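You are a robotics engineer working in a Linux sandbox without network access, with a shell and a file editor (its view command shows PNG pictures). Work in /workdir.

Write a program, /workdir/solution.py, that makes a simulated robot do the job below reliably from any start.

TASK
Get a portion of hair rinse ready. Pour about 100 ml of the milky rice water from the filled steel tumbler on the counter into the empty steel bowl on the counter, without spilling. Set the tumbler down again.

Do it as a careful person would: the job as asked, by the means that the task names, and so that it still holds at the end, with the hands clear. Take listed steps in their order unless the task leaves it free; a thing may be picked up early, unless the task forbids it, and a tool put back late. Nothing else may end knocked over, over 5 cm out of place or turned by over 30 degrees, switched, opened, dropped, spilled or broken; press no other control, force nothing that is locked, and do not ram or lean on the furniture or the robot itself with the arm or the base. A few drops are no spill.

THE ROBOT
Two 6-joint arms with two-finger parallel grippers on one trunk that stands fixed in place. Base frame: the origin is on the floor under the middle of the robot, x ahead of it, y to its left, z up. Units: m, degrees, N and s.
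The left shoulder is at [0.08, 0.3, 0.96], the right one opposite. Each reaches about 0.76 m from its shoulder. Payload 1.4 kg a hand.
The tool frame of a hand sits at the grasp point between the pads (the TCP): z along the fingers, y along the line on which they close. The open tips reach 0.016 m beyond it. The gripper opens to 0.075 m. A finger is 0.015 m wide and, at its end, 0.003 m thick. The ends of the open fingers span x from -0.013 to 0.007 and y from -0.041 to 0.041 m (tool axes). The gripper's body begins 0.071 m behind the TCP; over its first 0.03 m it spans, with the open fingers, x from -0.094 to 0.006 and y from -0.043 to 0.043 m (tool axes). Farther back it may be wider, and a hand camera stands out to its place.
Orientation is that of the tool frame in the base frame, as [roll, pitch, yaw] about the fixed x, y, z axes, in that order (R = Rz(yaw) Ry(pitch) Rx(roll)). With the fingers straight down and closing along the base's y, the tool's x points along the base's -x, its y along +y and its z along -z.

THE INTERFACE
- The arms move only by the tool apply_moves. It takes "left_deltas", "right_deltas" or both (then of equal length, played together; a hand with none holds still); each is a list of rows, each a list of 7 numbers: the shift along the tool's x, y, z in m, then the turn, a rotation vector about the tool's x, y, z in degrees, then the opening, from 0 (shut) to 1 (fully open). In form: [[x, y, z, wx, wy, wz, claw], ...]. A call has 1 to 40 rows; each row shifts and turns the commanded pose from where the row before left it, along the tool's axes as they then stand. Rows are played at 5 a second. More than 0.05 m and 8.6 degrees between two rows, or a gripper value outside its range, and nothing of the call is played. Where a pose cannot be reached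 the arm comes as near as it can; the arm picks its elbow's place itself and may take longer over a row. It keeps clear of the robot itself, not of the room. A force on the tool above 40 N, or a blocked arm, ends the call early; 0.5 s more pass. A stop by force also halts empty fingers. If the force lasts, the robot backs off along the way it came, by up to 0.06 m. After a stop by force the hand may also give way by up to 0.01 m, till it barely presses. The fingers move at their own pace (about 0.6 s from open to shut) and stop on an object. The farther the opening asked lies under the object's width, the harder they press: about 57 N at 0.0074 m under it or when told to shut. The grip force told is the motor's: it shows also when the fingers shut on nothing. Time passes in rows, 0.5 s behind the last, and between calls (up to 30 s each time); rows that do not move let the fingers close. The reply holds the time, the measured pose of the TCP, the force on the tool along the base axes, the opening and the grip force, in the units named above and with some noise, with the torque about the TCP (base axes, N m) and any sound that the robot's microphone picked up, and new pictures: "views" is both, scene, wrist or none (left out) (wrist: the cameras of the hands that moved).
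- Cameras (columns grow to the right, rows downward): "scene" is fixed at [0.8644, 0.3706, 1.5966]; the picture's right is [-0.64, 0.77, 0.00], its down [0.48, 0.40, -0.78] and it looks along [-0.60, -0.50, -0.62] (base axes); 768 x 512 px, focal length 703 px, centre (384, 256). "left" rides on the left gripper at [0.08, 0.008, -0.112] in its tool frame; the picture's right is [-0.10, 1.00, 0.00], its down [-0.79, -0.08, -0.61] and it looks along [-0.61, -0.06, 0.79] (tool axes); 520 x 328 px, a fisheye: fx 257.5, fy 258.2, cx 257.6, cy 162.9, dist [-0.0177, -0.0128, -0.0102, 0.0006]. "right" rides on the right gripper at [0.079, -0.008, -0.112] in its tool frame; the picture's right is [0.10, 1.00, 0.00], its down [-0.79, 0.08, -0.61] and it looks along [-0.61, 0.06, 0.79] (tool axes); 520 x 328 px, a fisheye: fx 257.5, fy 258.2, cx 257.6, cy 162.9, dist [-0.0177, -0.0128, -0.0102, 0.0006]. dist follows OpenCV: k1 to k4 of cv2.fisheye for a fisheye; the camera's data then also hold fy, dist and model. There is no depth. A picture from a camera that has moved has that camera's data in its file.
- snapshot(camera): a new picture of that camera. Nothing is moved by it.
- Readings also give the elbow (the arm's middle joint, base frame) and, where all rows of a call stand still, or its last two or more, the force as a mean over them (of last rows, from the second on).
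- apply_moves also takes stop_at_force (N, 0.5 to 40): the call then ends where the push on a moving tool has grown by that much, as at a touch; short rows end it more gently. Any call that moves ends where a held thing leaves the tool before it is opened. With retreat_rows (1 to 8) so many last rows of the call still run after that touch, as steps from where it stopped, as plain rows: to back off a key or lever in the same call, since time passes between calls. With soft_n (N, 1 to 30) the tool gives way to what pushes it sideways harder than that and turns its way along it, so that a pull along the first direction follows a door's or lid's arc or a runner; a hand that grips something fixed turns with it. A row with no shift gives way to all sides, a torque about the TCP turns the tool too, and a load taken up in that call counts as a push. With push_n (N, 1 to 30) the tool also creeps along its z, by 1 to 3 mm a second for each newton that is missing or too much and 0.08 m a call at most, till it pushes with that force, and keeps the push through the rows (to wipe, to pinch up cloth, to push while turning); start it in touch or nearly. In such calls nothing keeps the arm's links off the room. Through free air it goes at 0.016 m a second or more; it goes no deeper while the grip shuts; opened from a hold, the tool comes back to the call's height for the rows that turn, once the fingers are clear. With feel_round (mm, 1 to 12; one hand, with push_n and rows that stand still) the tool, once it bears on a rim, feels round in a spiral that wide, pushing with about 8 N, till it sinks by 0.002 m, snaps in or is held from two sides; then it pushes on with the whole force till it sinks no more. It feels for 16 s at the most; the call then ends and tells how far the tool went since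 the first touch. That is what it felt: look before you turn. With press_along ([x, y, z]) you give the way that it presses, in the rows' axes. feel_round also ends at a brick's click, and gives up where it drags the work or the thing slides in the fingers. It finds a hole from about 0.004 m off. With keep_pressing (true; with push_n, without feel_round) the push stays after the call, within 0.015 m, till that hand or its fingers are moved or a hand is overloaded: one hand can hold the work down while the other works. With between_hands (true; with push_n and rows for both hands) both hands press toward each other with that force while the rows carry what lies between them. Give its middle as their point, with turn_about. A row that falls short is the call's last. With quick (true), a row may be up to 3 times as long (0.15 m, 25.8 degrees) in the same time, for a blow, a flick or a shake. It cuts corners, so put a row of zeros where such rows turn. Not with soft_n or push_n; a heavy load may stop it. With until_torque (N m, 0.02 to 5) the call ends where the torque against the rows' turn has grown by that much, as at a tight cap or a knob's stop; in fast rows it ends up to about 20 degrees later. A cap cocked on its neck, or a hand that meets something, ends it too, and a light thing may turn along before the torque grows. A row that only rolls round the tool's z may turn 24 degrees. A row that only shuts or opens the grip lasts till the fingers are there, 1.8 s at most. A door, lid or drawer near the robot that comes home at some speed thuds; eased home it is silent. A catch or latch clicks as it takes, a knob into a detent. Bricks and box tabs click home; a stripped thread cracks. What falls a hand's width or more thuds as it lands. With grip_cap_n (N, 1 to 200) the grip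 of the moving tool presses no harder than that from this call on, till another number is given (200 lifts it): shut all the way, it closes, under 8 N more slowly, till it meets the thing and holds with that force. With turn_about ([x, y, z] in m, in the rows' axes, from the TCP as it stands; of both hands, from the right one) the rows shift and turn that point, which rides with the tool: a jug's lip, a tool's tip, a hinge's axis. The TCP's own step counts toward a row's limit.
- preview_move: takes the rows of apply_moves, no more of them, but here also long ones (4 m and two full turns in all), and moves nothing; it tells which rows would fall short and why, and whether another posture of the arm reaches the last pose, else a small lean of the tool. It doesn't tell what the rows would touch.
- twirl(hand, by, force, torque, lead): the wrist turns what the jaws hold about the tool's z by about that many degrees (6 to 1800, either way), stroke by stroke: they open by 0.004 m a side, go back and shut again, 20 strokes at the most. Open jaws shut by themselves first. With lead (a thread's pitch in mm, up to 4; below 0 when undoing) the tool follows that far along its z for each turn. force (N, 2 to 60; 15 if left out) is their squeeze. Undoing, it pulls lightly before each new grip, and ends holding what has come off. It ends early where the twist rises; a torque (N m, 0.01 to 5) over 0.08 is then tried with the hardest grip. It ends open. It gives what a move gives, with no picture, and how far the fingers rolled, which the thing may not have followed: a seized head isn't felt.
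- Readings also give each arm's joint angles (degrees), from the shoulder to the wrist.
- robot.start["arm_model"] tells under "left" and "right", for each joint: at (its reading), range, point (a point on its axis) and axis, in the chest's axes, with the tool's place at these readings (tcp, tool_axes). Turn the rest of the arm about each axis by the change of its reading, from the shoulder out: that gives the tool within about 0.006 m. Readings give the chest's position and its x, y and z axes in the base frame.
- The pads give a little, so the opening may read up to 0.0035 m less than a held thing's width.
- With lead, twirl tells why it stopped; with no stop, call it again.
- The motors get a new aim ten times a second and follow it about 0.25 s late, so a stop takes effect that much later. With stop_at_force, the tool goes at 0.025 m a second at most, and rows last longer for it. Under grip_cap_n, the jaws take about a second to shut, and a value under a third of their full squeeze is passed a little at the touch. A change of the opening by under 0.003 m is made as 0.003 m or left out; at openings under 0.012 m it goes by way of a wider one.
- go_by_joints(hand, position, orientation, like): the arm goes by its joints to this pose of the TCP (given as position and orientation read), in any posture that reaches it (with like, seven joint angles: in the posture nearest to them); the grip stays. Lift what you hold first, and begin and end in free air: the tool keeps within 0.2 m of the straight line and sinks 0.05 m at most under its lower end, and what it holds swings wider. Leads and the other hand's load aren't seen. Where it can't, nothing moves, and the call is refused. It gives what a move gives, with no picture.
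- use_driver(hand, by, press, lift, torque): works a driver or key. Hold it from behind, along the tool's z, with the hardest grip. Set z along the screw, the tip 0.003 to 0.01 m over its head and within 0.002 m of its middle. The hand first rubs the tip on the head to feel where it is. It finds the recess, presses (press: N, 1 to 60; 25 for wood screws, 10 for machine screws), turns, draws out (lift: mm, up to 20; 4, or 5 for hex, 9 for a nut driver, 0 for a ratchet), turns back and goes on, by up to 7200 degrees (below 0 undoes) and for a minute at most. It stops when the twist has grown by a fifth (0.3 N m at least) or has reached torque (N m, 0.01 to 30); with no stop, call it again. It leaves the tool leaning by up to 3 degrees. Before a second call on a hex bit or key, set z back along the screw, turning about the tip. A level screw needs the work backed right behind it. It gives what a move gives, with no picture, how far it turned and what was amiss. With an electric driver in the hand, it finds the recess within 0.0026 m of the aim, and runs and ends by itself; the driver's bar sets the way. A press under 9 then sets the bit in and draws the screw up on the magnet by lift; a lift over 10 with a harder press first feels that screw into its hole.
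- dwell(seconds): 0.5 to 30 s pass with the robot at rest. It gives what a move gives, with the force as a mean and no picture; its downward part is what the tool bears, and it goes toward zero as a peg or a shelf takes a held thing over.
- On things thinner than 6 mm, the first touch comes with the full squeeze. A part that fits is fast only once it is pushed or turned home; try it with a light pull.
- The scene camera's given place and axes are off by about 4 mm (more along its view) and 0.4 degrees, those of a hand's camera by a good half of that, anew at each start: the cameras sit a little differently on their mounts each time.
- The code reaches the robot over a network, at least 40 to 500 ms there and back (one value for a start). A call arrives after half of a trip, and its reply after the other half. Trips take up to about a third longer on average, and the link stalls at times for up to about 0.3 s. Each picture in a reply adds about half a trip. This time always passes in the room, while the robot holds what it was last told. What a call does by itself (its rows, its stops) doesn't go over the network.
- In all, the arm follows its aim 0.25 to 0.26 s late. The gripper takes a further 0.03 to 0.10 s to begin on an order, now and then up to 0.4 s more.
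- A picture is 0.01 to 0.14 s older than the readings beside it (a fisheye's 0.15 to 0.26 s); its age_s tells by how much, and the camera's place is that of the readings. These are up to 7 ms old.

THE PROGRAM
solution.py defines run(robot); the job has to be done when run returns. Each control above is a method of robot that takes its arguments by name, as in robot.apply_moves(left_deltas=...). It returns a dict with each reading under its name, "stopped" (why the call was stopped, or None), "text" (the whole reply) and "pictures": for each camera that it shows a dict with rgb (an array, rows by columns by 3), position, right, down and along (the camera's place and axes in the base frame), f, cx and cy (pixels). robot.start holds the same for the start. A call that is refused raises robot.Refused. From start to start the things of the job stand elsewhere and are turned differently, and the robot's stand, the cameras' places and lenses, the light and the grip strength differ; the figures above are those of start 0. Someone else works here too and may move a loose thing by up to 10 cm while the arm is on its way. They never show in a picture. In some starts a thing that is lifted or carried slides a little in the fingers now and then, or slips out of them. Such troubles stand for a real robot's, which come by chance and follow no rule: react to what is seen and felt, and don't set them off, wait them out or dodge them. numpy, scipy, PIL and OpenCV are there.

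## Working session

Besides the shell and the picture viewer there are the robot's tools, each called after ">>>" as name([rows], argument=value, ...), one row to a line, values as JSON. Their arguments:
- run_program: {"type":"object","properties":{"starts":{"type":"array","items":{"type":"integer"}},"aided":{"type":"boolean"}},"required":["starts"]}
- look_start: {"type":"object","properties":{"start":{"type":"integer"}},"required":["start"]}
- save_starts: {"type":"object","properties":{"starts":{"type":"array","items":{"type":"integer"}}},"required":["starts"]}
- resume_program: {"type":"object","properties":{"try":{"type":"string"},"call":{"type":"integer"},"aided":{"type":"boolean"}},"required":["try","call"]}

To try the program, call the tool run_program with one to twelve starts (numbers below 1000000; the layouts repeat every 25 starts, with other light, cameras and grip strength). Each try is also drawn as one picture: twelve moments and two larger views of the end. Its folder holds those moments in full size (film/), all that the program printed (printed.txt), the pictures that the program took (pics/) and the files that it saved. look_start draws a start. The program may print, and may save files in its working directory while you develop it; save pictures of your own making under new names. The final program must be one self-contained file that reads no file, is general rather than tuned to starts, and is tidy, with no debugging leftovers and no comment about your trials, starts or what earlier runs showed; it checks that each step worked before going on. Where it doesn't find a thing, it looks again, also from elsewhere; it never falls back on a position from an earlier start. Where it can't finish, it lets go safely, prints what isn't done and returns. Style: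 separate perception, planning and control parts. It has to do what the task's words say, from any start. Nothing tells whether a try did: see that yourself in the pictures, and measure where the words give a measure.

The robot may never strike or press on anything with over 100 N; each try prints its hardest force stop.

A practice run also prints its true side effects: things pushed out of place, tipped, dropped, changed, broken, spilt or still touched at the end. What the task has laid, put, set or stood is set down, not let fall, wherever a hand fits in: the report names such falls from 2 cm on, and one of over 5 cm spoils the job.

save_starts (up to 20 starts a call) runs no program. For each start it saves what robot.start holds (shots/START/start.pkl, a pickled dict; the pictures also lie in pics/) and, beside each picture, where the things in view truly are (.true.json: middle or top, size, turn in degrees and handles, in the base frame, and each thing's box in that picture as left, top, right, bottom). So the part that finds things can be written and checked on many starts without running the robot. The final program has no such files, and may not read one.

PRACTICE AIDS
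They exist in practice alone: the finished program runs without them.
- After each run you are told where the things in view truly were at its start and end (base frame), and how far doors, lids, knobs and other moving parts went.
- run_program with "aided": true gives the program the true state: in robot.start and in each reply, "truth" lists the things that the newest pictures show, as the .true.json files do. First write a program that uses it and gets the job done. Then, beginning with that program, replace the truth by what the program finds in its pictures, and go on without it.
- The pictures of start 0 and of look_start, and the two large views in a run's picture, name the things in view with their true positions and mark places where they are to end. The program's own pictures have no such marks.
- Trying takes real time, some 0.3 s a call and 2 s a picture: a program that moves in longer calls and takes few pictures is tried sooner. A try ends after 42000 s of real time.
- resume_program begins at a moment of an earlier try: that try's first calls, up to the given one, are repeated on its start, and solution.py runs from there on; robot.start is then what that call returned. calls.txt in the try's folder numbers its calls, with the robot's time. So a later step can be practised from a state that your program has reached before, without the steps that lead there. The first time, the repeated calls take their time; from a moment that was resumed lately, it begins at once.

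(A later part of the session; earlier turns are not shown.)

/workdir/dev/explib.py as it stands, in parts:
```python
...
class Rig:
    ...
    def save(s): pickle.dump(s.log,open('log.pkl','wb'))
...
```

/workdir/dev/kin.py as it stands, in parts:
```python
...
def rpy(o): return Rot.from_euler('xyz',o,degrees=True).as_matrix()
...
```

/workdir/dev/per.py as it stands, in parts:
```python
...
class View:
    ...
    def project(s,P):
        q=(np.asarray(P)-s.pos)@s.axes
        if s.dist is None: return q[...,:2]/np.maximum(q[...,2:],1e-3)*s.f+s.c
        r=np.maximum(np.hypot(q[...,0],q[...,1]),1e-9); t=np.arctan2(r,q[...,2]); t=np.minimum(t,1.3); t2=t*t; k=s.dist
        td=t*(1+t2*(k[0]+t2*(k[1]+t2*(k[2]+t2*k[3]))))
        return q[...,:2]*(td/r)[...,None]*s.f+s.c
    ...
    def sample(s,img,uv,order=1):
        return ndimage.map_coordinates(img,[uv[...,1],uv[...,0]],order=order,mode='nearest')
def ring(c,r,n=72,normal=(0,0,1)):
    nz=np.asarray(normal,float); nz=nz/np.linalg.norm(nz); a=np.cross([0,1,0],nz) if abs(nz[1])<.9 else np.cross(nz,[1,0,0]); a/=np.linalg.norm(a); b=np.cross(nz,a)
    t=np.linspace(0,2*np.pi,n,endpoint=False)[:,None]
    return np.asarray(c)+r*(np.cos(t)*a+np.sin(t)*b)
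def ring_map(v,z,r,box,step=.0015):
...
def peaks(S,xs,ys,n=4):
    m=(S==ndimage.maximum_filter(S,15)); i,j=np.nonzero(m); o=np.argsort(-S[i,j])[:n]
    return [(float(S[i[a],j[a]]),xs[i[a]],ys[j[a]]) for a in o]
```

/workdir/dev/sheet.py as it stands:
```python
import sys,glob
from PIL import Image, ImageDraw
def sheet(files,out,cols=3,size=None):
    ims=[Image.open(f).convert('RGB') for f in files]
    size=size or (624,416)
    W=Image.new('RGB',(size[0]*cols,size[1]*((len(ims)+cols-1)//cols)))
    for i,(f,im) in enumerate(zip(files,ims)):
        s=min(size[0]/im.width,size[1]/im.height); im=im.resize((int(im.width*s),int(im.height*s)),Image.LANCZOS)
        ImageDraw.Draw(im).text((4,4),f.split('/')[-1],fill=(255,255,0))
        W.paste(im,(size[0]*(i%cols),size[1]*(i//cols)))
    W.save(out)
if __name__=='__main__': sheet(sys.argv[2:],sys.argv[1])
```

View /workdir/runs/004_start4/film.png

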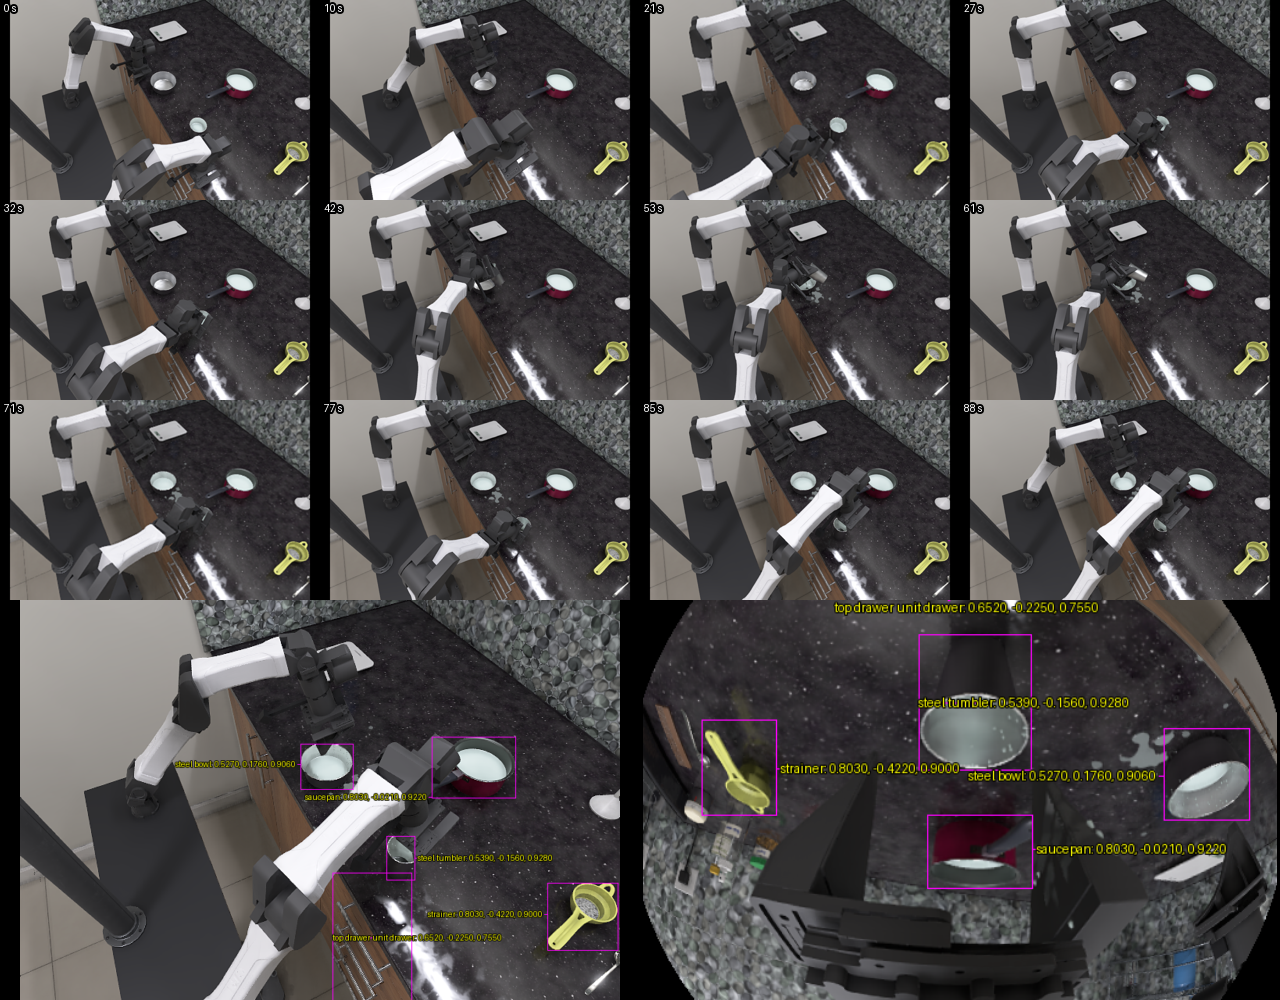

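```bash
cd /workdir/runs/004_start4/pics; python3 ../../../dev/sheet.py ../../../dev/v.png 006_left.png 018_left.png 020_left.png 022_left.png 024_left.png 026_left.png 028_left.png 030_left.png 041_left.png;  python3 ../../../dev/sheet.py ../../../dev/v2.png 008_right.png 009_right.png 011_right.png 013_right.png 014_right.png 016_right.png 021_right.png 025_right.png 029_right.png
```

```text
(no output)
```

View /workdir/dev/v.png

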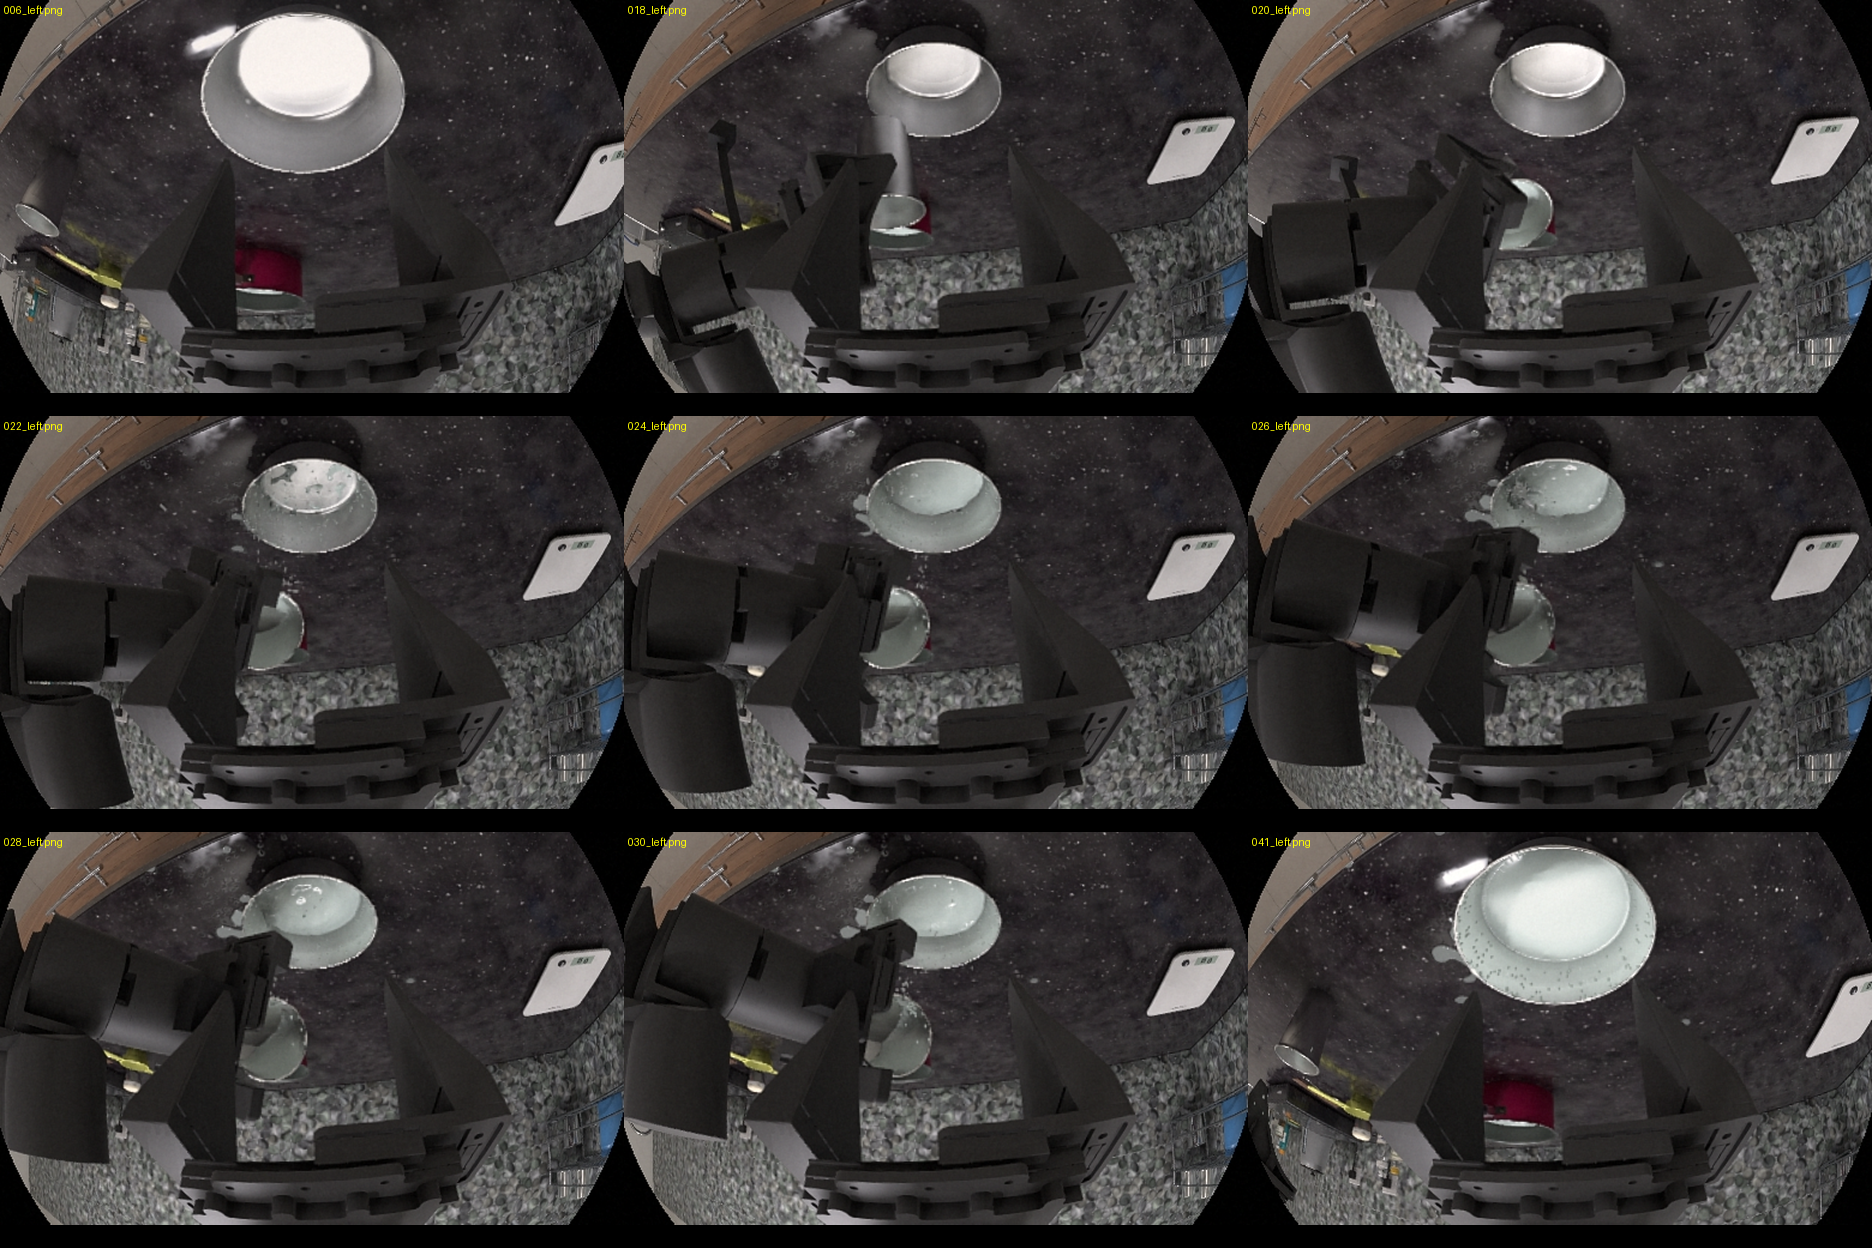

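View /workdir/dev/v2.png

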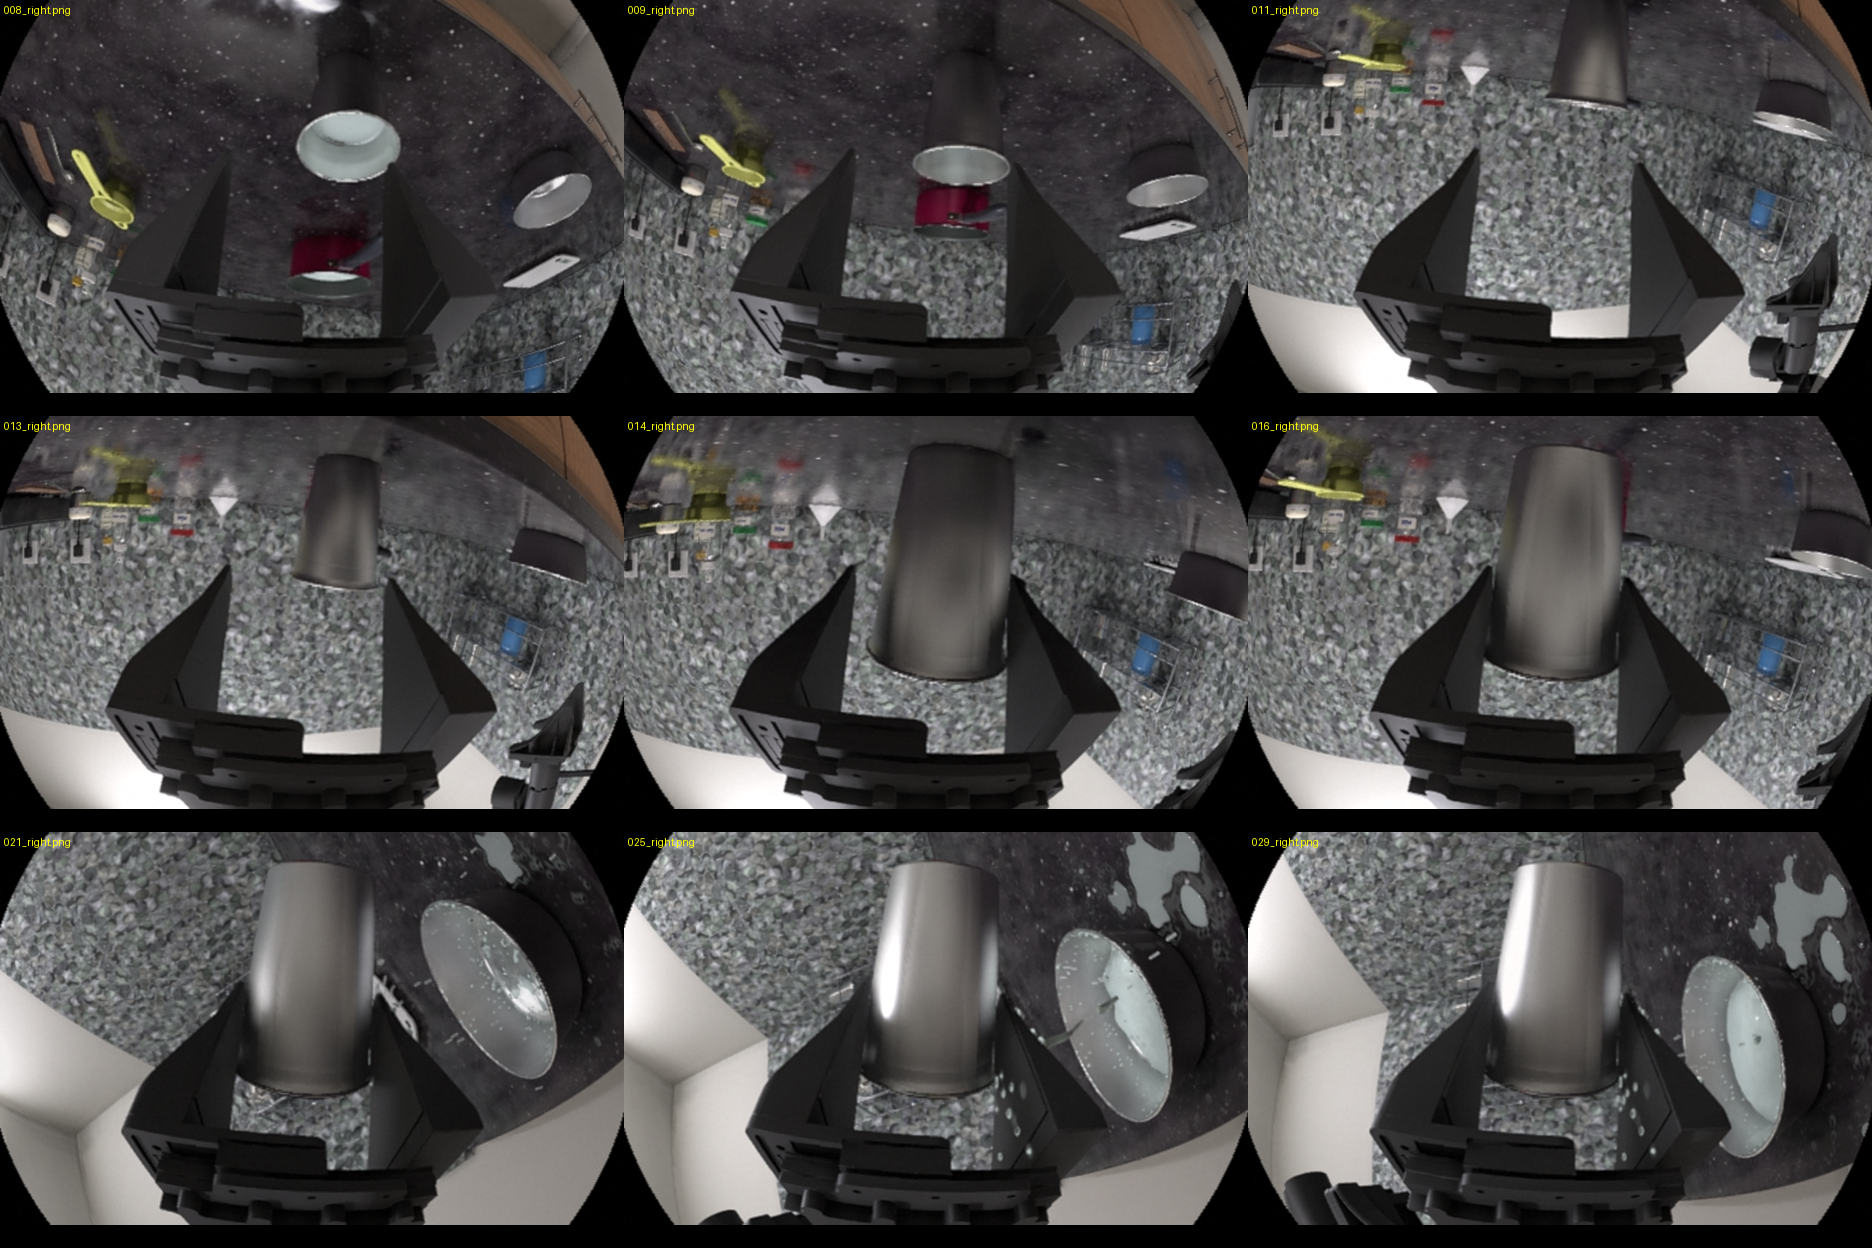

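```bash
cd /workdir; cat > dev/zoom.py <<'E'
import sys
from PIL import Image, ImageDraw
def zoom(items,out,cols=3,size=600):
    W=Image.new('RGB',(size*cols,size*((len(items)+cols-1)//cols)))
    for i,(f,cx,cy,h) in enumerate(items):
        im=Image.open(f).convert('RGB').crop((cx-h,cy-h,cx+h,cy+h)).resize((size,size),Image.BICUBIC)
        ImageDraw.Draw(im).text((4,4),f.split('/')[-1],fill=(255,255,0))
        W.paste(im,(size*(i%cols),size*(i//cols)))
    W.save(out)
E
python3 -c "
import sys; sys.path.insert(0,'dev')
from zoom import *
p='runs/004_start4/pics/'
zoom([(p+'041_left.png',256,80,95),(p+'032_left.png',258,85,70),(p+'026_left.png',250,120,100),(p+'025_right.png',400,150,110),(p+'029_right.png',400,170,110),(p+'031_right.png',380,100,130),(p+'008_right.png',290,115,55),(p+'040_right.png',272,100,60),(p+'036_scene.png',392,212,50)],'dev/v.png')"
```

```text
(no output)
```

View /workdir/dev/v.png

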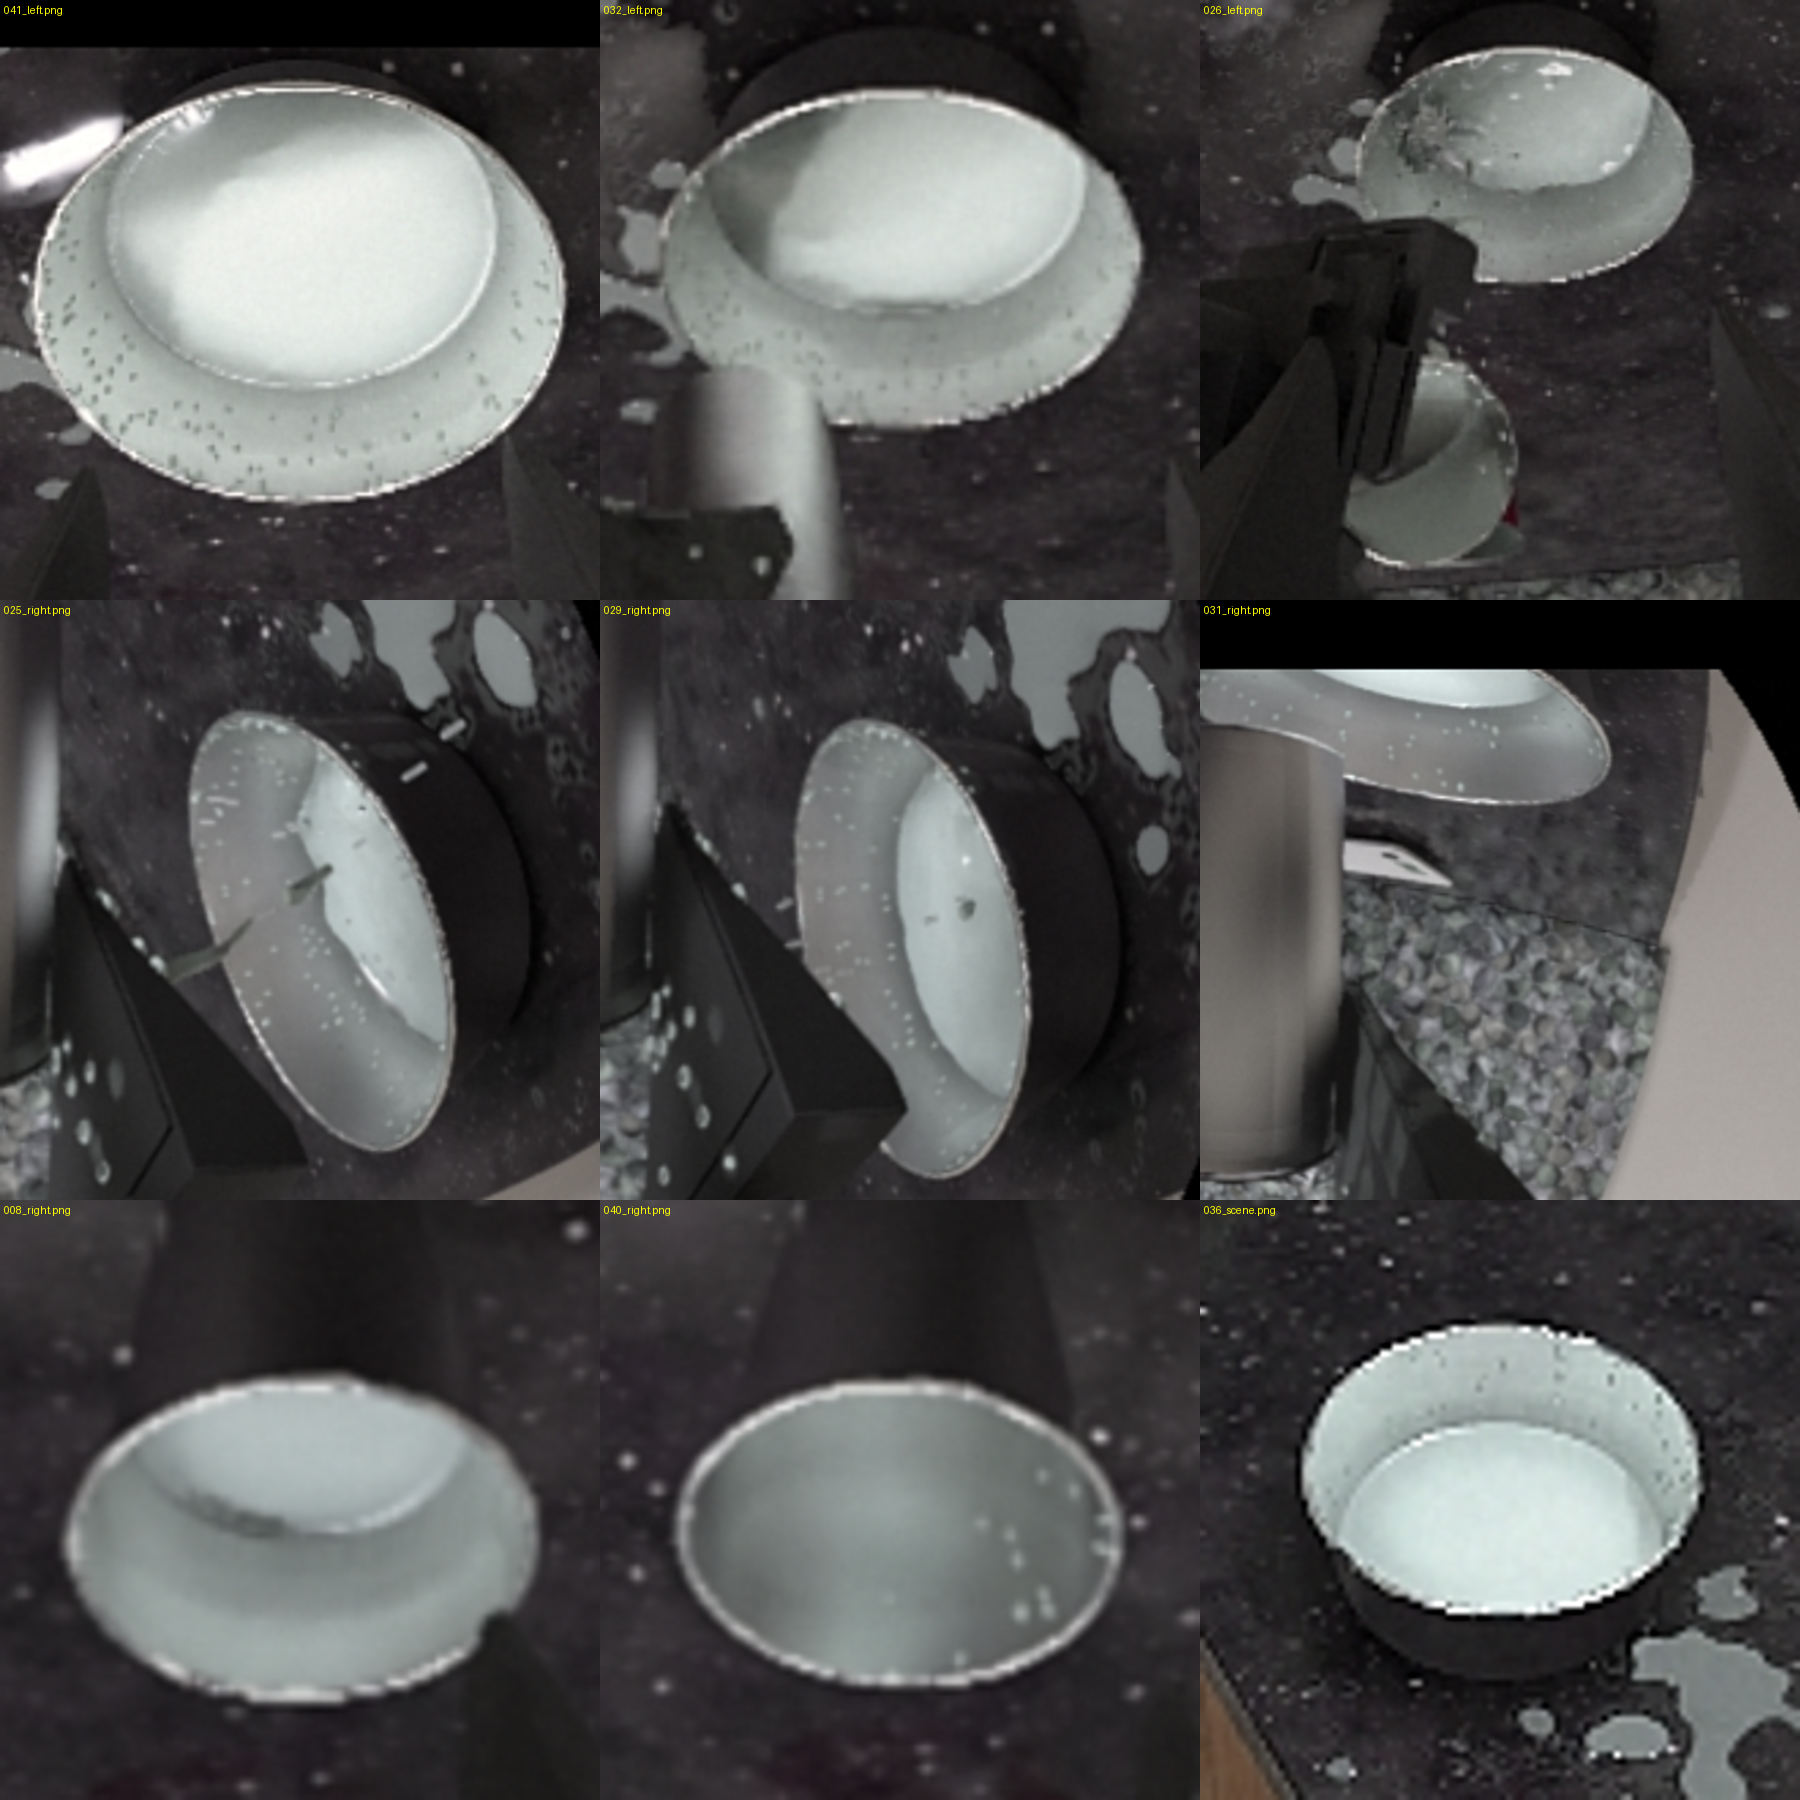

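```bash
cd /workdir; cat >> dev/per.py <<'E'
def normals(v,c,r,n,N):
    P=ring(c,r,N,n); uv=v.project(P); t=np.roll(uv,-1,0)-np.roll(uv,1,0); t/=np.linalg.norm(t,axis=1,keepdims=True)+1e-9
    nn=np.stack([t[:,1],-t[:,0]],1)
    if np.mean(np.sum(nn*(uv-uv.mean(0)),1))<0: nn=-nn
    return uv,nn
def inside(v,uv,m=2):
    h,w=v.grey.shape; return (uv[...,0]>m)&(uv[...,0]<w-1-m)&(uv[...,1]>m)&(uv[...,1]<h-1-m)
def rim_edges(v,c,r,n,reach,N=120):
    uv,nn=normals(v,c,r,n,N); s=np.arange(-reach-1,reach+1.01,.25); t=np.stack([-nn[:,1],nn[:,0]],1)
    prof=sum(v.sample(v.grey,uv[:,None]+nn[:,None]*s[None,:,None]+t[:,None]*o) for o in(-1,0,1))/3
    g=-ndimage.gaussian_filter1d(prof,2,axis=1,order=1)*4
    lg=g/(ndimage.gaussian_filter1d(prof,4,axis=1)+30)
    w=lg*np.exp(-.5*(s/reach)**2); w[:,:4]=w[:,-4:]=-1
    k=w.argmax(1); i=np.arange(N)
    for _ in range(3): k=np.clip(k+(g[i,k+1]>g[i,k])*1-(g[i,k-1]>g[i,k])*1,1,len(s)-2)
    a,b,cc=g[i,k-1],g[i,k],g[i,k+1]; off=s[k]+.25*np.clip(.5*(a-cc)/np.minimum(a-2*b+cc,-1e-6),-1,1)
    good=(lg[i,k]>.04)&inside(v,uv)
    return uv+nn*off[:,None],nn,good
def tilt(a): return Rot.from_rotvec([a[0],a[1],0]).apply([0,0,1.])
def fit_rim(v,c,r,reaches=(8,5,3,2,1.5),free_tilt=True,N=120):
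    x=np.r_[c,0,0.]
    for reach in reaches:
        e,nn,good=rim_edges(v,x[:3],r,tilt(x[3:]),reach,N)
        def res(x): return np.r_[np.sum((v.project(ring(x[:3],r,N,tilt(x[3:])))-e)*nn,1)[good],x[3:]*(3 if free_tilt else 1e4)]
        sol=least_squares(res,x,loss='cauchy',f_scale=reach/4,x_scale=[.001]*3+[.01]*2); x=sol.x
    d=sol.fun[:-2]
    return x[:3],tilt(x[3:]),np.sum(np.abs(d)<.7)/N,np.median(np.abs(d))
def find_rim(v,z,r,box,tilts=(0,)):
    out=[]
    mid=np.array([(box[0]+box[1])/2,(box[2]+box[3])/2,z]); ax=np.cross(mid-v.pos,[0,0,1.]); ax/=np.linalg.norm(ax); A=v.axes
    for t in tilts:
        Q=Rot.from_rotvec(ax*np.radians(t)).as_matrix(); v.axes=Q@A
        for sc,x,y in peaks(*ring_map(v,z,r,box),2): out.append((sc,v.pos+Q.T@(np.array([x,y,z])-v.pos),t))
    v.axes=A
    return sorted(out,key=lambda a:-a[0])
E
cat > dev/t_err.py <<'E'
import sys; sys.path.insert(0,'dev')
from per import *
import pickle
np.set_printoptions(precision=1,suppress=True,linewidth=200)
for run in sys.argv[1:]:
  for tag,rep,cmd in pickle.load(open(run+'/log.pkl','rb')):
    for cam,pic in rep.get('pictures',{}).items():
        if cam=='scene' or tag=='start': continue
        v=View(pic); tr={t['name']:t for t in rep['truth']}
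        for name,z,r in(('steel tumbler',.975,.0345),('steel bowl',.933,.066)):
            if name not in tr or abs(tr[name]['foot_top_z'][1]-z)>.002: continue
            c=np.r_[tr[name]['centre'][:2],z]
            if v.pos[2]-z<.25*np.linalg.norm(c-v.pos) or not inside(v,v.project(c),-5): continue
            cand=find_rim(v,z,r,(c[0]-.04,c[0]+.04,c[1]-.04,c[1]+.04),(-6,-4,-2,0,2,4,6))
            c2,n,sup,med=fit_rim(v,cand[0][1],r)
            # smallest turn that levels the rim, then what remains at the TCP
            Q=Rot.align_vectors([[0,0,1.]],[n])[0]; tcp=np.array(rep[cam+'_position'])
            print(f'{tag:8s} {cam:5s} {name[6:]:8s} score {cand[0][0]:.2f} t{cand[0][2]:2d} sup {sup:.2f} med {med:.2f} raw err',(c2-c)*1000,'tilt',Q.as_rotvec(degrees=True),'levelled about tcp',(tcp+Q.apply(c2-tcp)-c)*1000,'dist',round(np.linalg.norm(c-v.pos),2))
E
python3 dev/t_err.py runs/004_start4 runs/003_start0 runs/003_start4
```

```text
lookB    left  tumbler  score 0.71 t 0 sup 1.00 med 0.08 raw err [-20.9  12.4  -2.5] tilt [0.1 2.  0. ] levelled about tcp [-22.2  12.4  -2.6] dist 0.4
lookB    left  bowl     score 0.77 t-2 sup 0.95 med 0.15 raw err [-3.1 -0.2  4.7] tilt [-1.   2.2  0. ] levelled about tcp [-5.8 -1.5  4.3] dist 0.21
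obs      left  tumbler  score 0.78 t 0 sup 1.00 med 0.11 raw err [-20.1  13.3  -0.2] tilt [-0.1  3.   0. ] levelled about tcp [-26.   13.1  -3.3] dist 0.48
obs      left  bowl     score 0.84 t-2 sup 1.00 med 0.13 raw err [-3.8  0.6  8.8] tilt [-1.6  2.3  0. ] levelled about tcp [-9.7 -3.5  5.8] dist 0.31
lookT    right tumbler  score 0.86 t 0 sup 0.96 med 0.18 raw err [-8.1 -2.6  6.6] tilt [-0.8 -1.   0. ] levelled about tcp [-7.1 -3.4  6.7] dist 0.22
lookT    right bowl     score 0.58 t 0 sup 1.00 med 0.10 raw err [ -1.6 -12.5   9.1] tilt [-1.5 -1.3  0. ] levelled about tcp [  0.8 -15.    1.1] dist 0.46
look60   right tumbler  score 0.84 t 0 sup 0.97 med 0.18 raw err [-9.7 -4.3  1.4] tilt [-1.4 -0.7  0. ] levelled about tcp [-9.2 -5.3  1.2] dist 0.23
look60   right bowl     score 0.52 t 0 sup 1.00 med 0.11 raw err [ -3.3 -12.8   5.9] tilt [-1.9 -1.2  0. ] levelled about tcp [ -1.6 -15.5  -4.6] dist 0.47
look40   right tumbler  score 0.71 t 0 sup 0.99 med 0.14 raw err [-11.7  -3.6  -1.8] tilt [-1.6 -0.5  0. ] levelled about tcp [-11.2  -5.6  -2.4] dist 0.26
over     right bowl     score 0.47 t 0 sup 0.55 med 0.12 raw err [-4.5 14.7 -4.1] tilt [-3.  -0.6  0. ] levelled about tcp [-3.5  9.9 -8.1] dist 0.2Traceback (most recent call last):
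  File "/workdir/dev/t_err.py", line 17, in <module>
    Q=Rot.align_vectors([[0,0,1.]],[n])[0]; tcp=np.array(rep[cam+'_position'])
                                                         ~~~^^^^^^^^^^^^^^^^^
KeyError: 'left_position'
```

```bash
cd /workdir; cat > dev/t_rad.py <<'E'
import sys; sys.path.insert(0,'dev')
from per import *
import pickle,json
np.set_printoptions(precision=2,suppress=True,linewidth=200)
R={}
for s in range(40):
    d=pickle.load(open(f'shots/{s}/start.pkl','rb')); v=View(d['pictures']['scene'])
    t={x['name']:x for x in json.load(open(f'shots/{s}/pics/000_scene.true.json'))['things']}
    o=f'{s:2d}'
    for name,z,r in(('steel tumbler',.975,.0345),('steel bowl',.933,.066)):
        c=np.r_[t[name]['centre'][:2],z]
        pk=peaks(*ring_map(v,z,r,(c[0]-.03,c[0]+.03,c[1]-.03,c[1]+.03)),1)[0]
        c2,n,sup,med=fit_rim(v,np.array([pk[1],pk[2],z]),r,reaches=(4,3,2,1.5),free_tilt=False)
        D=np.linalg.norm(c-v.pos); ra=r*D/np.linalg.norm(c2-v.pos); px=D/v.f[0]
        o+=f' | r {ra*1000:.2f} px {px*1000:.2f} sup {sup:.2f} med {med:.2f}'
        R.setdefault(name,[]).append((px,ra))
    print(o)
for k,a in R.items():
    a=np.array(a)*1000; print(k,np.polyfit(a[:,0],a[:,1],1),a[:,1].mean(),a[:,1].std())
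E
python3 dev/t_rad.py
```

```text
 0 | r 36.01 px 1.28 sup 0.90 med 0.13 | r 67.77 px 1.24 sup 0.96 med 0.18
 1 | r 36.32 px 1.14 sup 1.00 med 0.14 | r 68.08 px 1.11 sup 1.00 med 0.20
 2 | r 36.02 px 1.26 sup 1.00 med 0.12 | r 68.14 px 1.62 sup 0.81 med 0.18
 3 | r 36.30 px 1.62 sup 1.00 med 0.16 | r 68.48 px 1.95 sup 0.98 med 0.27
 4 | r 36.10 px 1.67 sup 1.00 med 0.06 | r 68.25 px 2.06 sup 0.98 med 0.16
 5 | r 35.98 px 1.10 sup 1.00 med 0.10 | r 67.85 px 1.21 sup 1.00 med 0.13
 6 | r 36.68 px 1.91 sup 1.00 med 0.15 | r 68.70 px 1.82 sup 0.84 med 0.14
 7 | r 36.06 px 1.74 sup 0.97 med 0.15 | r 67.58 px 1.55 sup 0.82 med 0.08
 8 | r 35.85 px 1.72 sup 0.99 med 0.18 | r 67.87 px 1.90 sup 0.98 med 0.15
 9 | r 36.20 px 1.39 sup 1.00 med 0.13 | r 68.20 px 1.20 sup 0.97 med 0.13
10 | r 36.44 px 1.33 sup 0.98 med 0.16 | r 68.51 px 1.17 sup 1.00 med 0.18
11 | r 36.51 px 1.94 sup 1.00 med 0.12 | r 68.26 px 1.68 sup 0.88 med 0.10
12 | r 36.13 px 1.70 sup 1.00 med 0.13 | r 67.85 px 1.55 sup 0.96 med 0.09
13 | r 35.81 px 1.26 sup 0.91 med 0.13 | r 67.23 px 1.14 sup 0.97 med 0.10
14 | r 36.57 px 1.44 sup 1.00 med 0.14 | r 68.24 px 1.21 sup 1.00 med 0.11
15 | r 36.06 px 1.72 sup 1.00 med 0.07 | r 67.95 px 2.21 sup 0.98 med 0.17
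16 | r 36.23 px 1.76 sup 1.00 med 0.13 | r 68.52 px 1.91 sup 0.92 med 0.19
17 | r 36.12 px 1.82 sup 1.00 med 0.14 | r 68.24 px 2.01 sup 1.00 med 0.09
18 | r 36.72 px 1.97 sup 0.96 med 0.15 | r 69.32 px 2.46 sup 0.99 med 0.25
19 | r 36.13 px 1.67 sup 1.00 med 0.10 | r 68.04 px 1.82 sup 1.00 med 0.10
20 | r 35.98 px 1.21 sup 1.00 med 0.14 | r 68.14 px 1.54 sup 0.82 med 0.16
21 | r 36.12 px 1.26 sup 1.00 med 0.13 | r 68.25 px 1.59 sup 0.85 med 0.15
22 | r 35.98 px 1.67 sup 0.97 med 0.15 | r 68.20 px 2.00 sup 1.00 med 0.16
23 | r 36.40 px 1.29 sup 1.00 med 0.09 | r 68.77 px 1.71 sup 0.99 med 0.13
24 | r 36.13 px 1.38 sup 1.00 med 0.10 | r 68.27 px 1.70 sup 1.00 med 0.14
25 | r 35.84 px 1.45 sup 1.00 med 0.11 | r 67.48 px 1.60 sup 1.00 med 0.11
26 | r 36.38 px 1.19 sup 1.00 med 0.10 | r 68.38 px 1.18 sup 0.99 med 0.14
27 | r 36.42 px 1.21 sup 1.00 med 0.09 | r 68.86 px 1.56 sup 0.99 med 0.15
28 | r 36.25 px 1.14 sup 1.00 med 0.16 | r 68.48 px 1.34 sup 0.91 med 0.20
29 | r 36.27 px 1.33 sup 1.00 med 0.12 | r 68.16 px 1.13 sup 1.00 med 0.10
30 | r 36.05 px 1.40 sup 0.98 med 0.16 | r 67.86 px 1.21 sup 1.00 med 0.18
31 | r 36.27 px 1.65 sup 1.00 med 0.13 | r 68.42 px 1.91 sup 0.93 med 0.19
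32 | r 36.58 px 1.41 sup 0.88 med 0.13 | r 68.23 px 1.10 sup 0.99 med 0.09
33 | r 36.89 px 1.76 sup 0.99 med 0.14 | r 68.75 px 1.64 sup 0.70 med 0.08
34 | r 36.30 px 1.35 sup 1.00 med 0.13 | r 67.99 px 1.24 sup 1.00 med 0.12
35 | r 36.24 px 1.41 sup 0.97 med 0.13 | r 67.83 px 1.19 sup 0.95 med 0.12
36 | r 36.13 px 1.35 sup 0.91 med 0.13 | r 68.16 px 1.26 sup 1.00 med 0.11
37 | r 36.42 px 1.66 sup 0.97 med 0.12 | r 68.40 px 1.53 sup 0.82 med 0.15
38 | r 35.83 px 1.32 sup 0.77 med 0.25 | r 68.37 px 1.49 sup 0.86 med 0.19
39 | r 36.37 px 1.45 sup 0.97 med 0.15 | r 68.17 px 1.29 sup 1.00 med 0.10
steel tumbler [ 0.31 35.77] 36.22725610413961 0.24849594251970533
steel bowl [ 0.44 67.52] 68.20609288116218 0.3835756541468472
```

```bash
cd /workdir; cat > dev/t_prof.py <<'E'
import sys; sys.path.insert(0,'dev')
from per import *
from kin import rpy
import pickle
from PIL import Image
np.set_printoptions(precision=4,suppress=True,linewidth=200)
log=pickle.load(open('runs/004_start4/log.pkl','rb'))
out=[]
for tag,rep,cmd in log:
    if tag in('in','tilt60') and 'right' in rep.get('pictures',{}):
        v=View(rep['pictures']['right']); R=rpy(rep['right_orientation']); p=np.array(rep['right_position'])
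        # virtual pinhole camera, upright, looking along the tool's level heading
        a=np.radians(24); fwd=R@np.array([-np.sin(a),0,np.cos(a)]); up=R@np.array([-np.cos(a),0,-np.sin(a)]); rt=np.cross(fwd,up)
        U,Vv=np.meshgrid(np.linspace(-.6,.6,900),np.linspace(.8,-.4,900))
        uv=v.project(v.pos+fwd+U[...,None]*rt+Vv[...,None]*up).astype(np.float32)
        out.append(cv2.remap(v.rgb,uv[...,0],uv[...,1],cv2.INTER_CUBIC))
im=np.hstack(out); im=(255*(im/255.)**.7).astype(np.uint8); Image.fromarray(im).save('dev/v.png')
E
python3 dev/t_prof.py; python3 -c "
import sys; sys.path.insert(0,'dev')
from zoom import *
p='runs/004_start4/pics/'
zoom([(p+'018_left.png',150,190,130),(p+'014_scene.png',480,350,110),(p+'029_scene.png',400,220,100),('runs/003_start0/pics/013_scene.png',310,180,110),('shots/20/pics/000_scene.png',480,170,90),('shots/1/pics/000_scene.png',520,310,110)],'dev/v2.png')"
```

```text
(no output)
```

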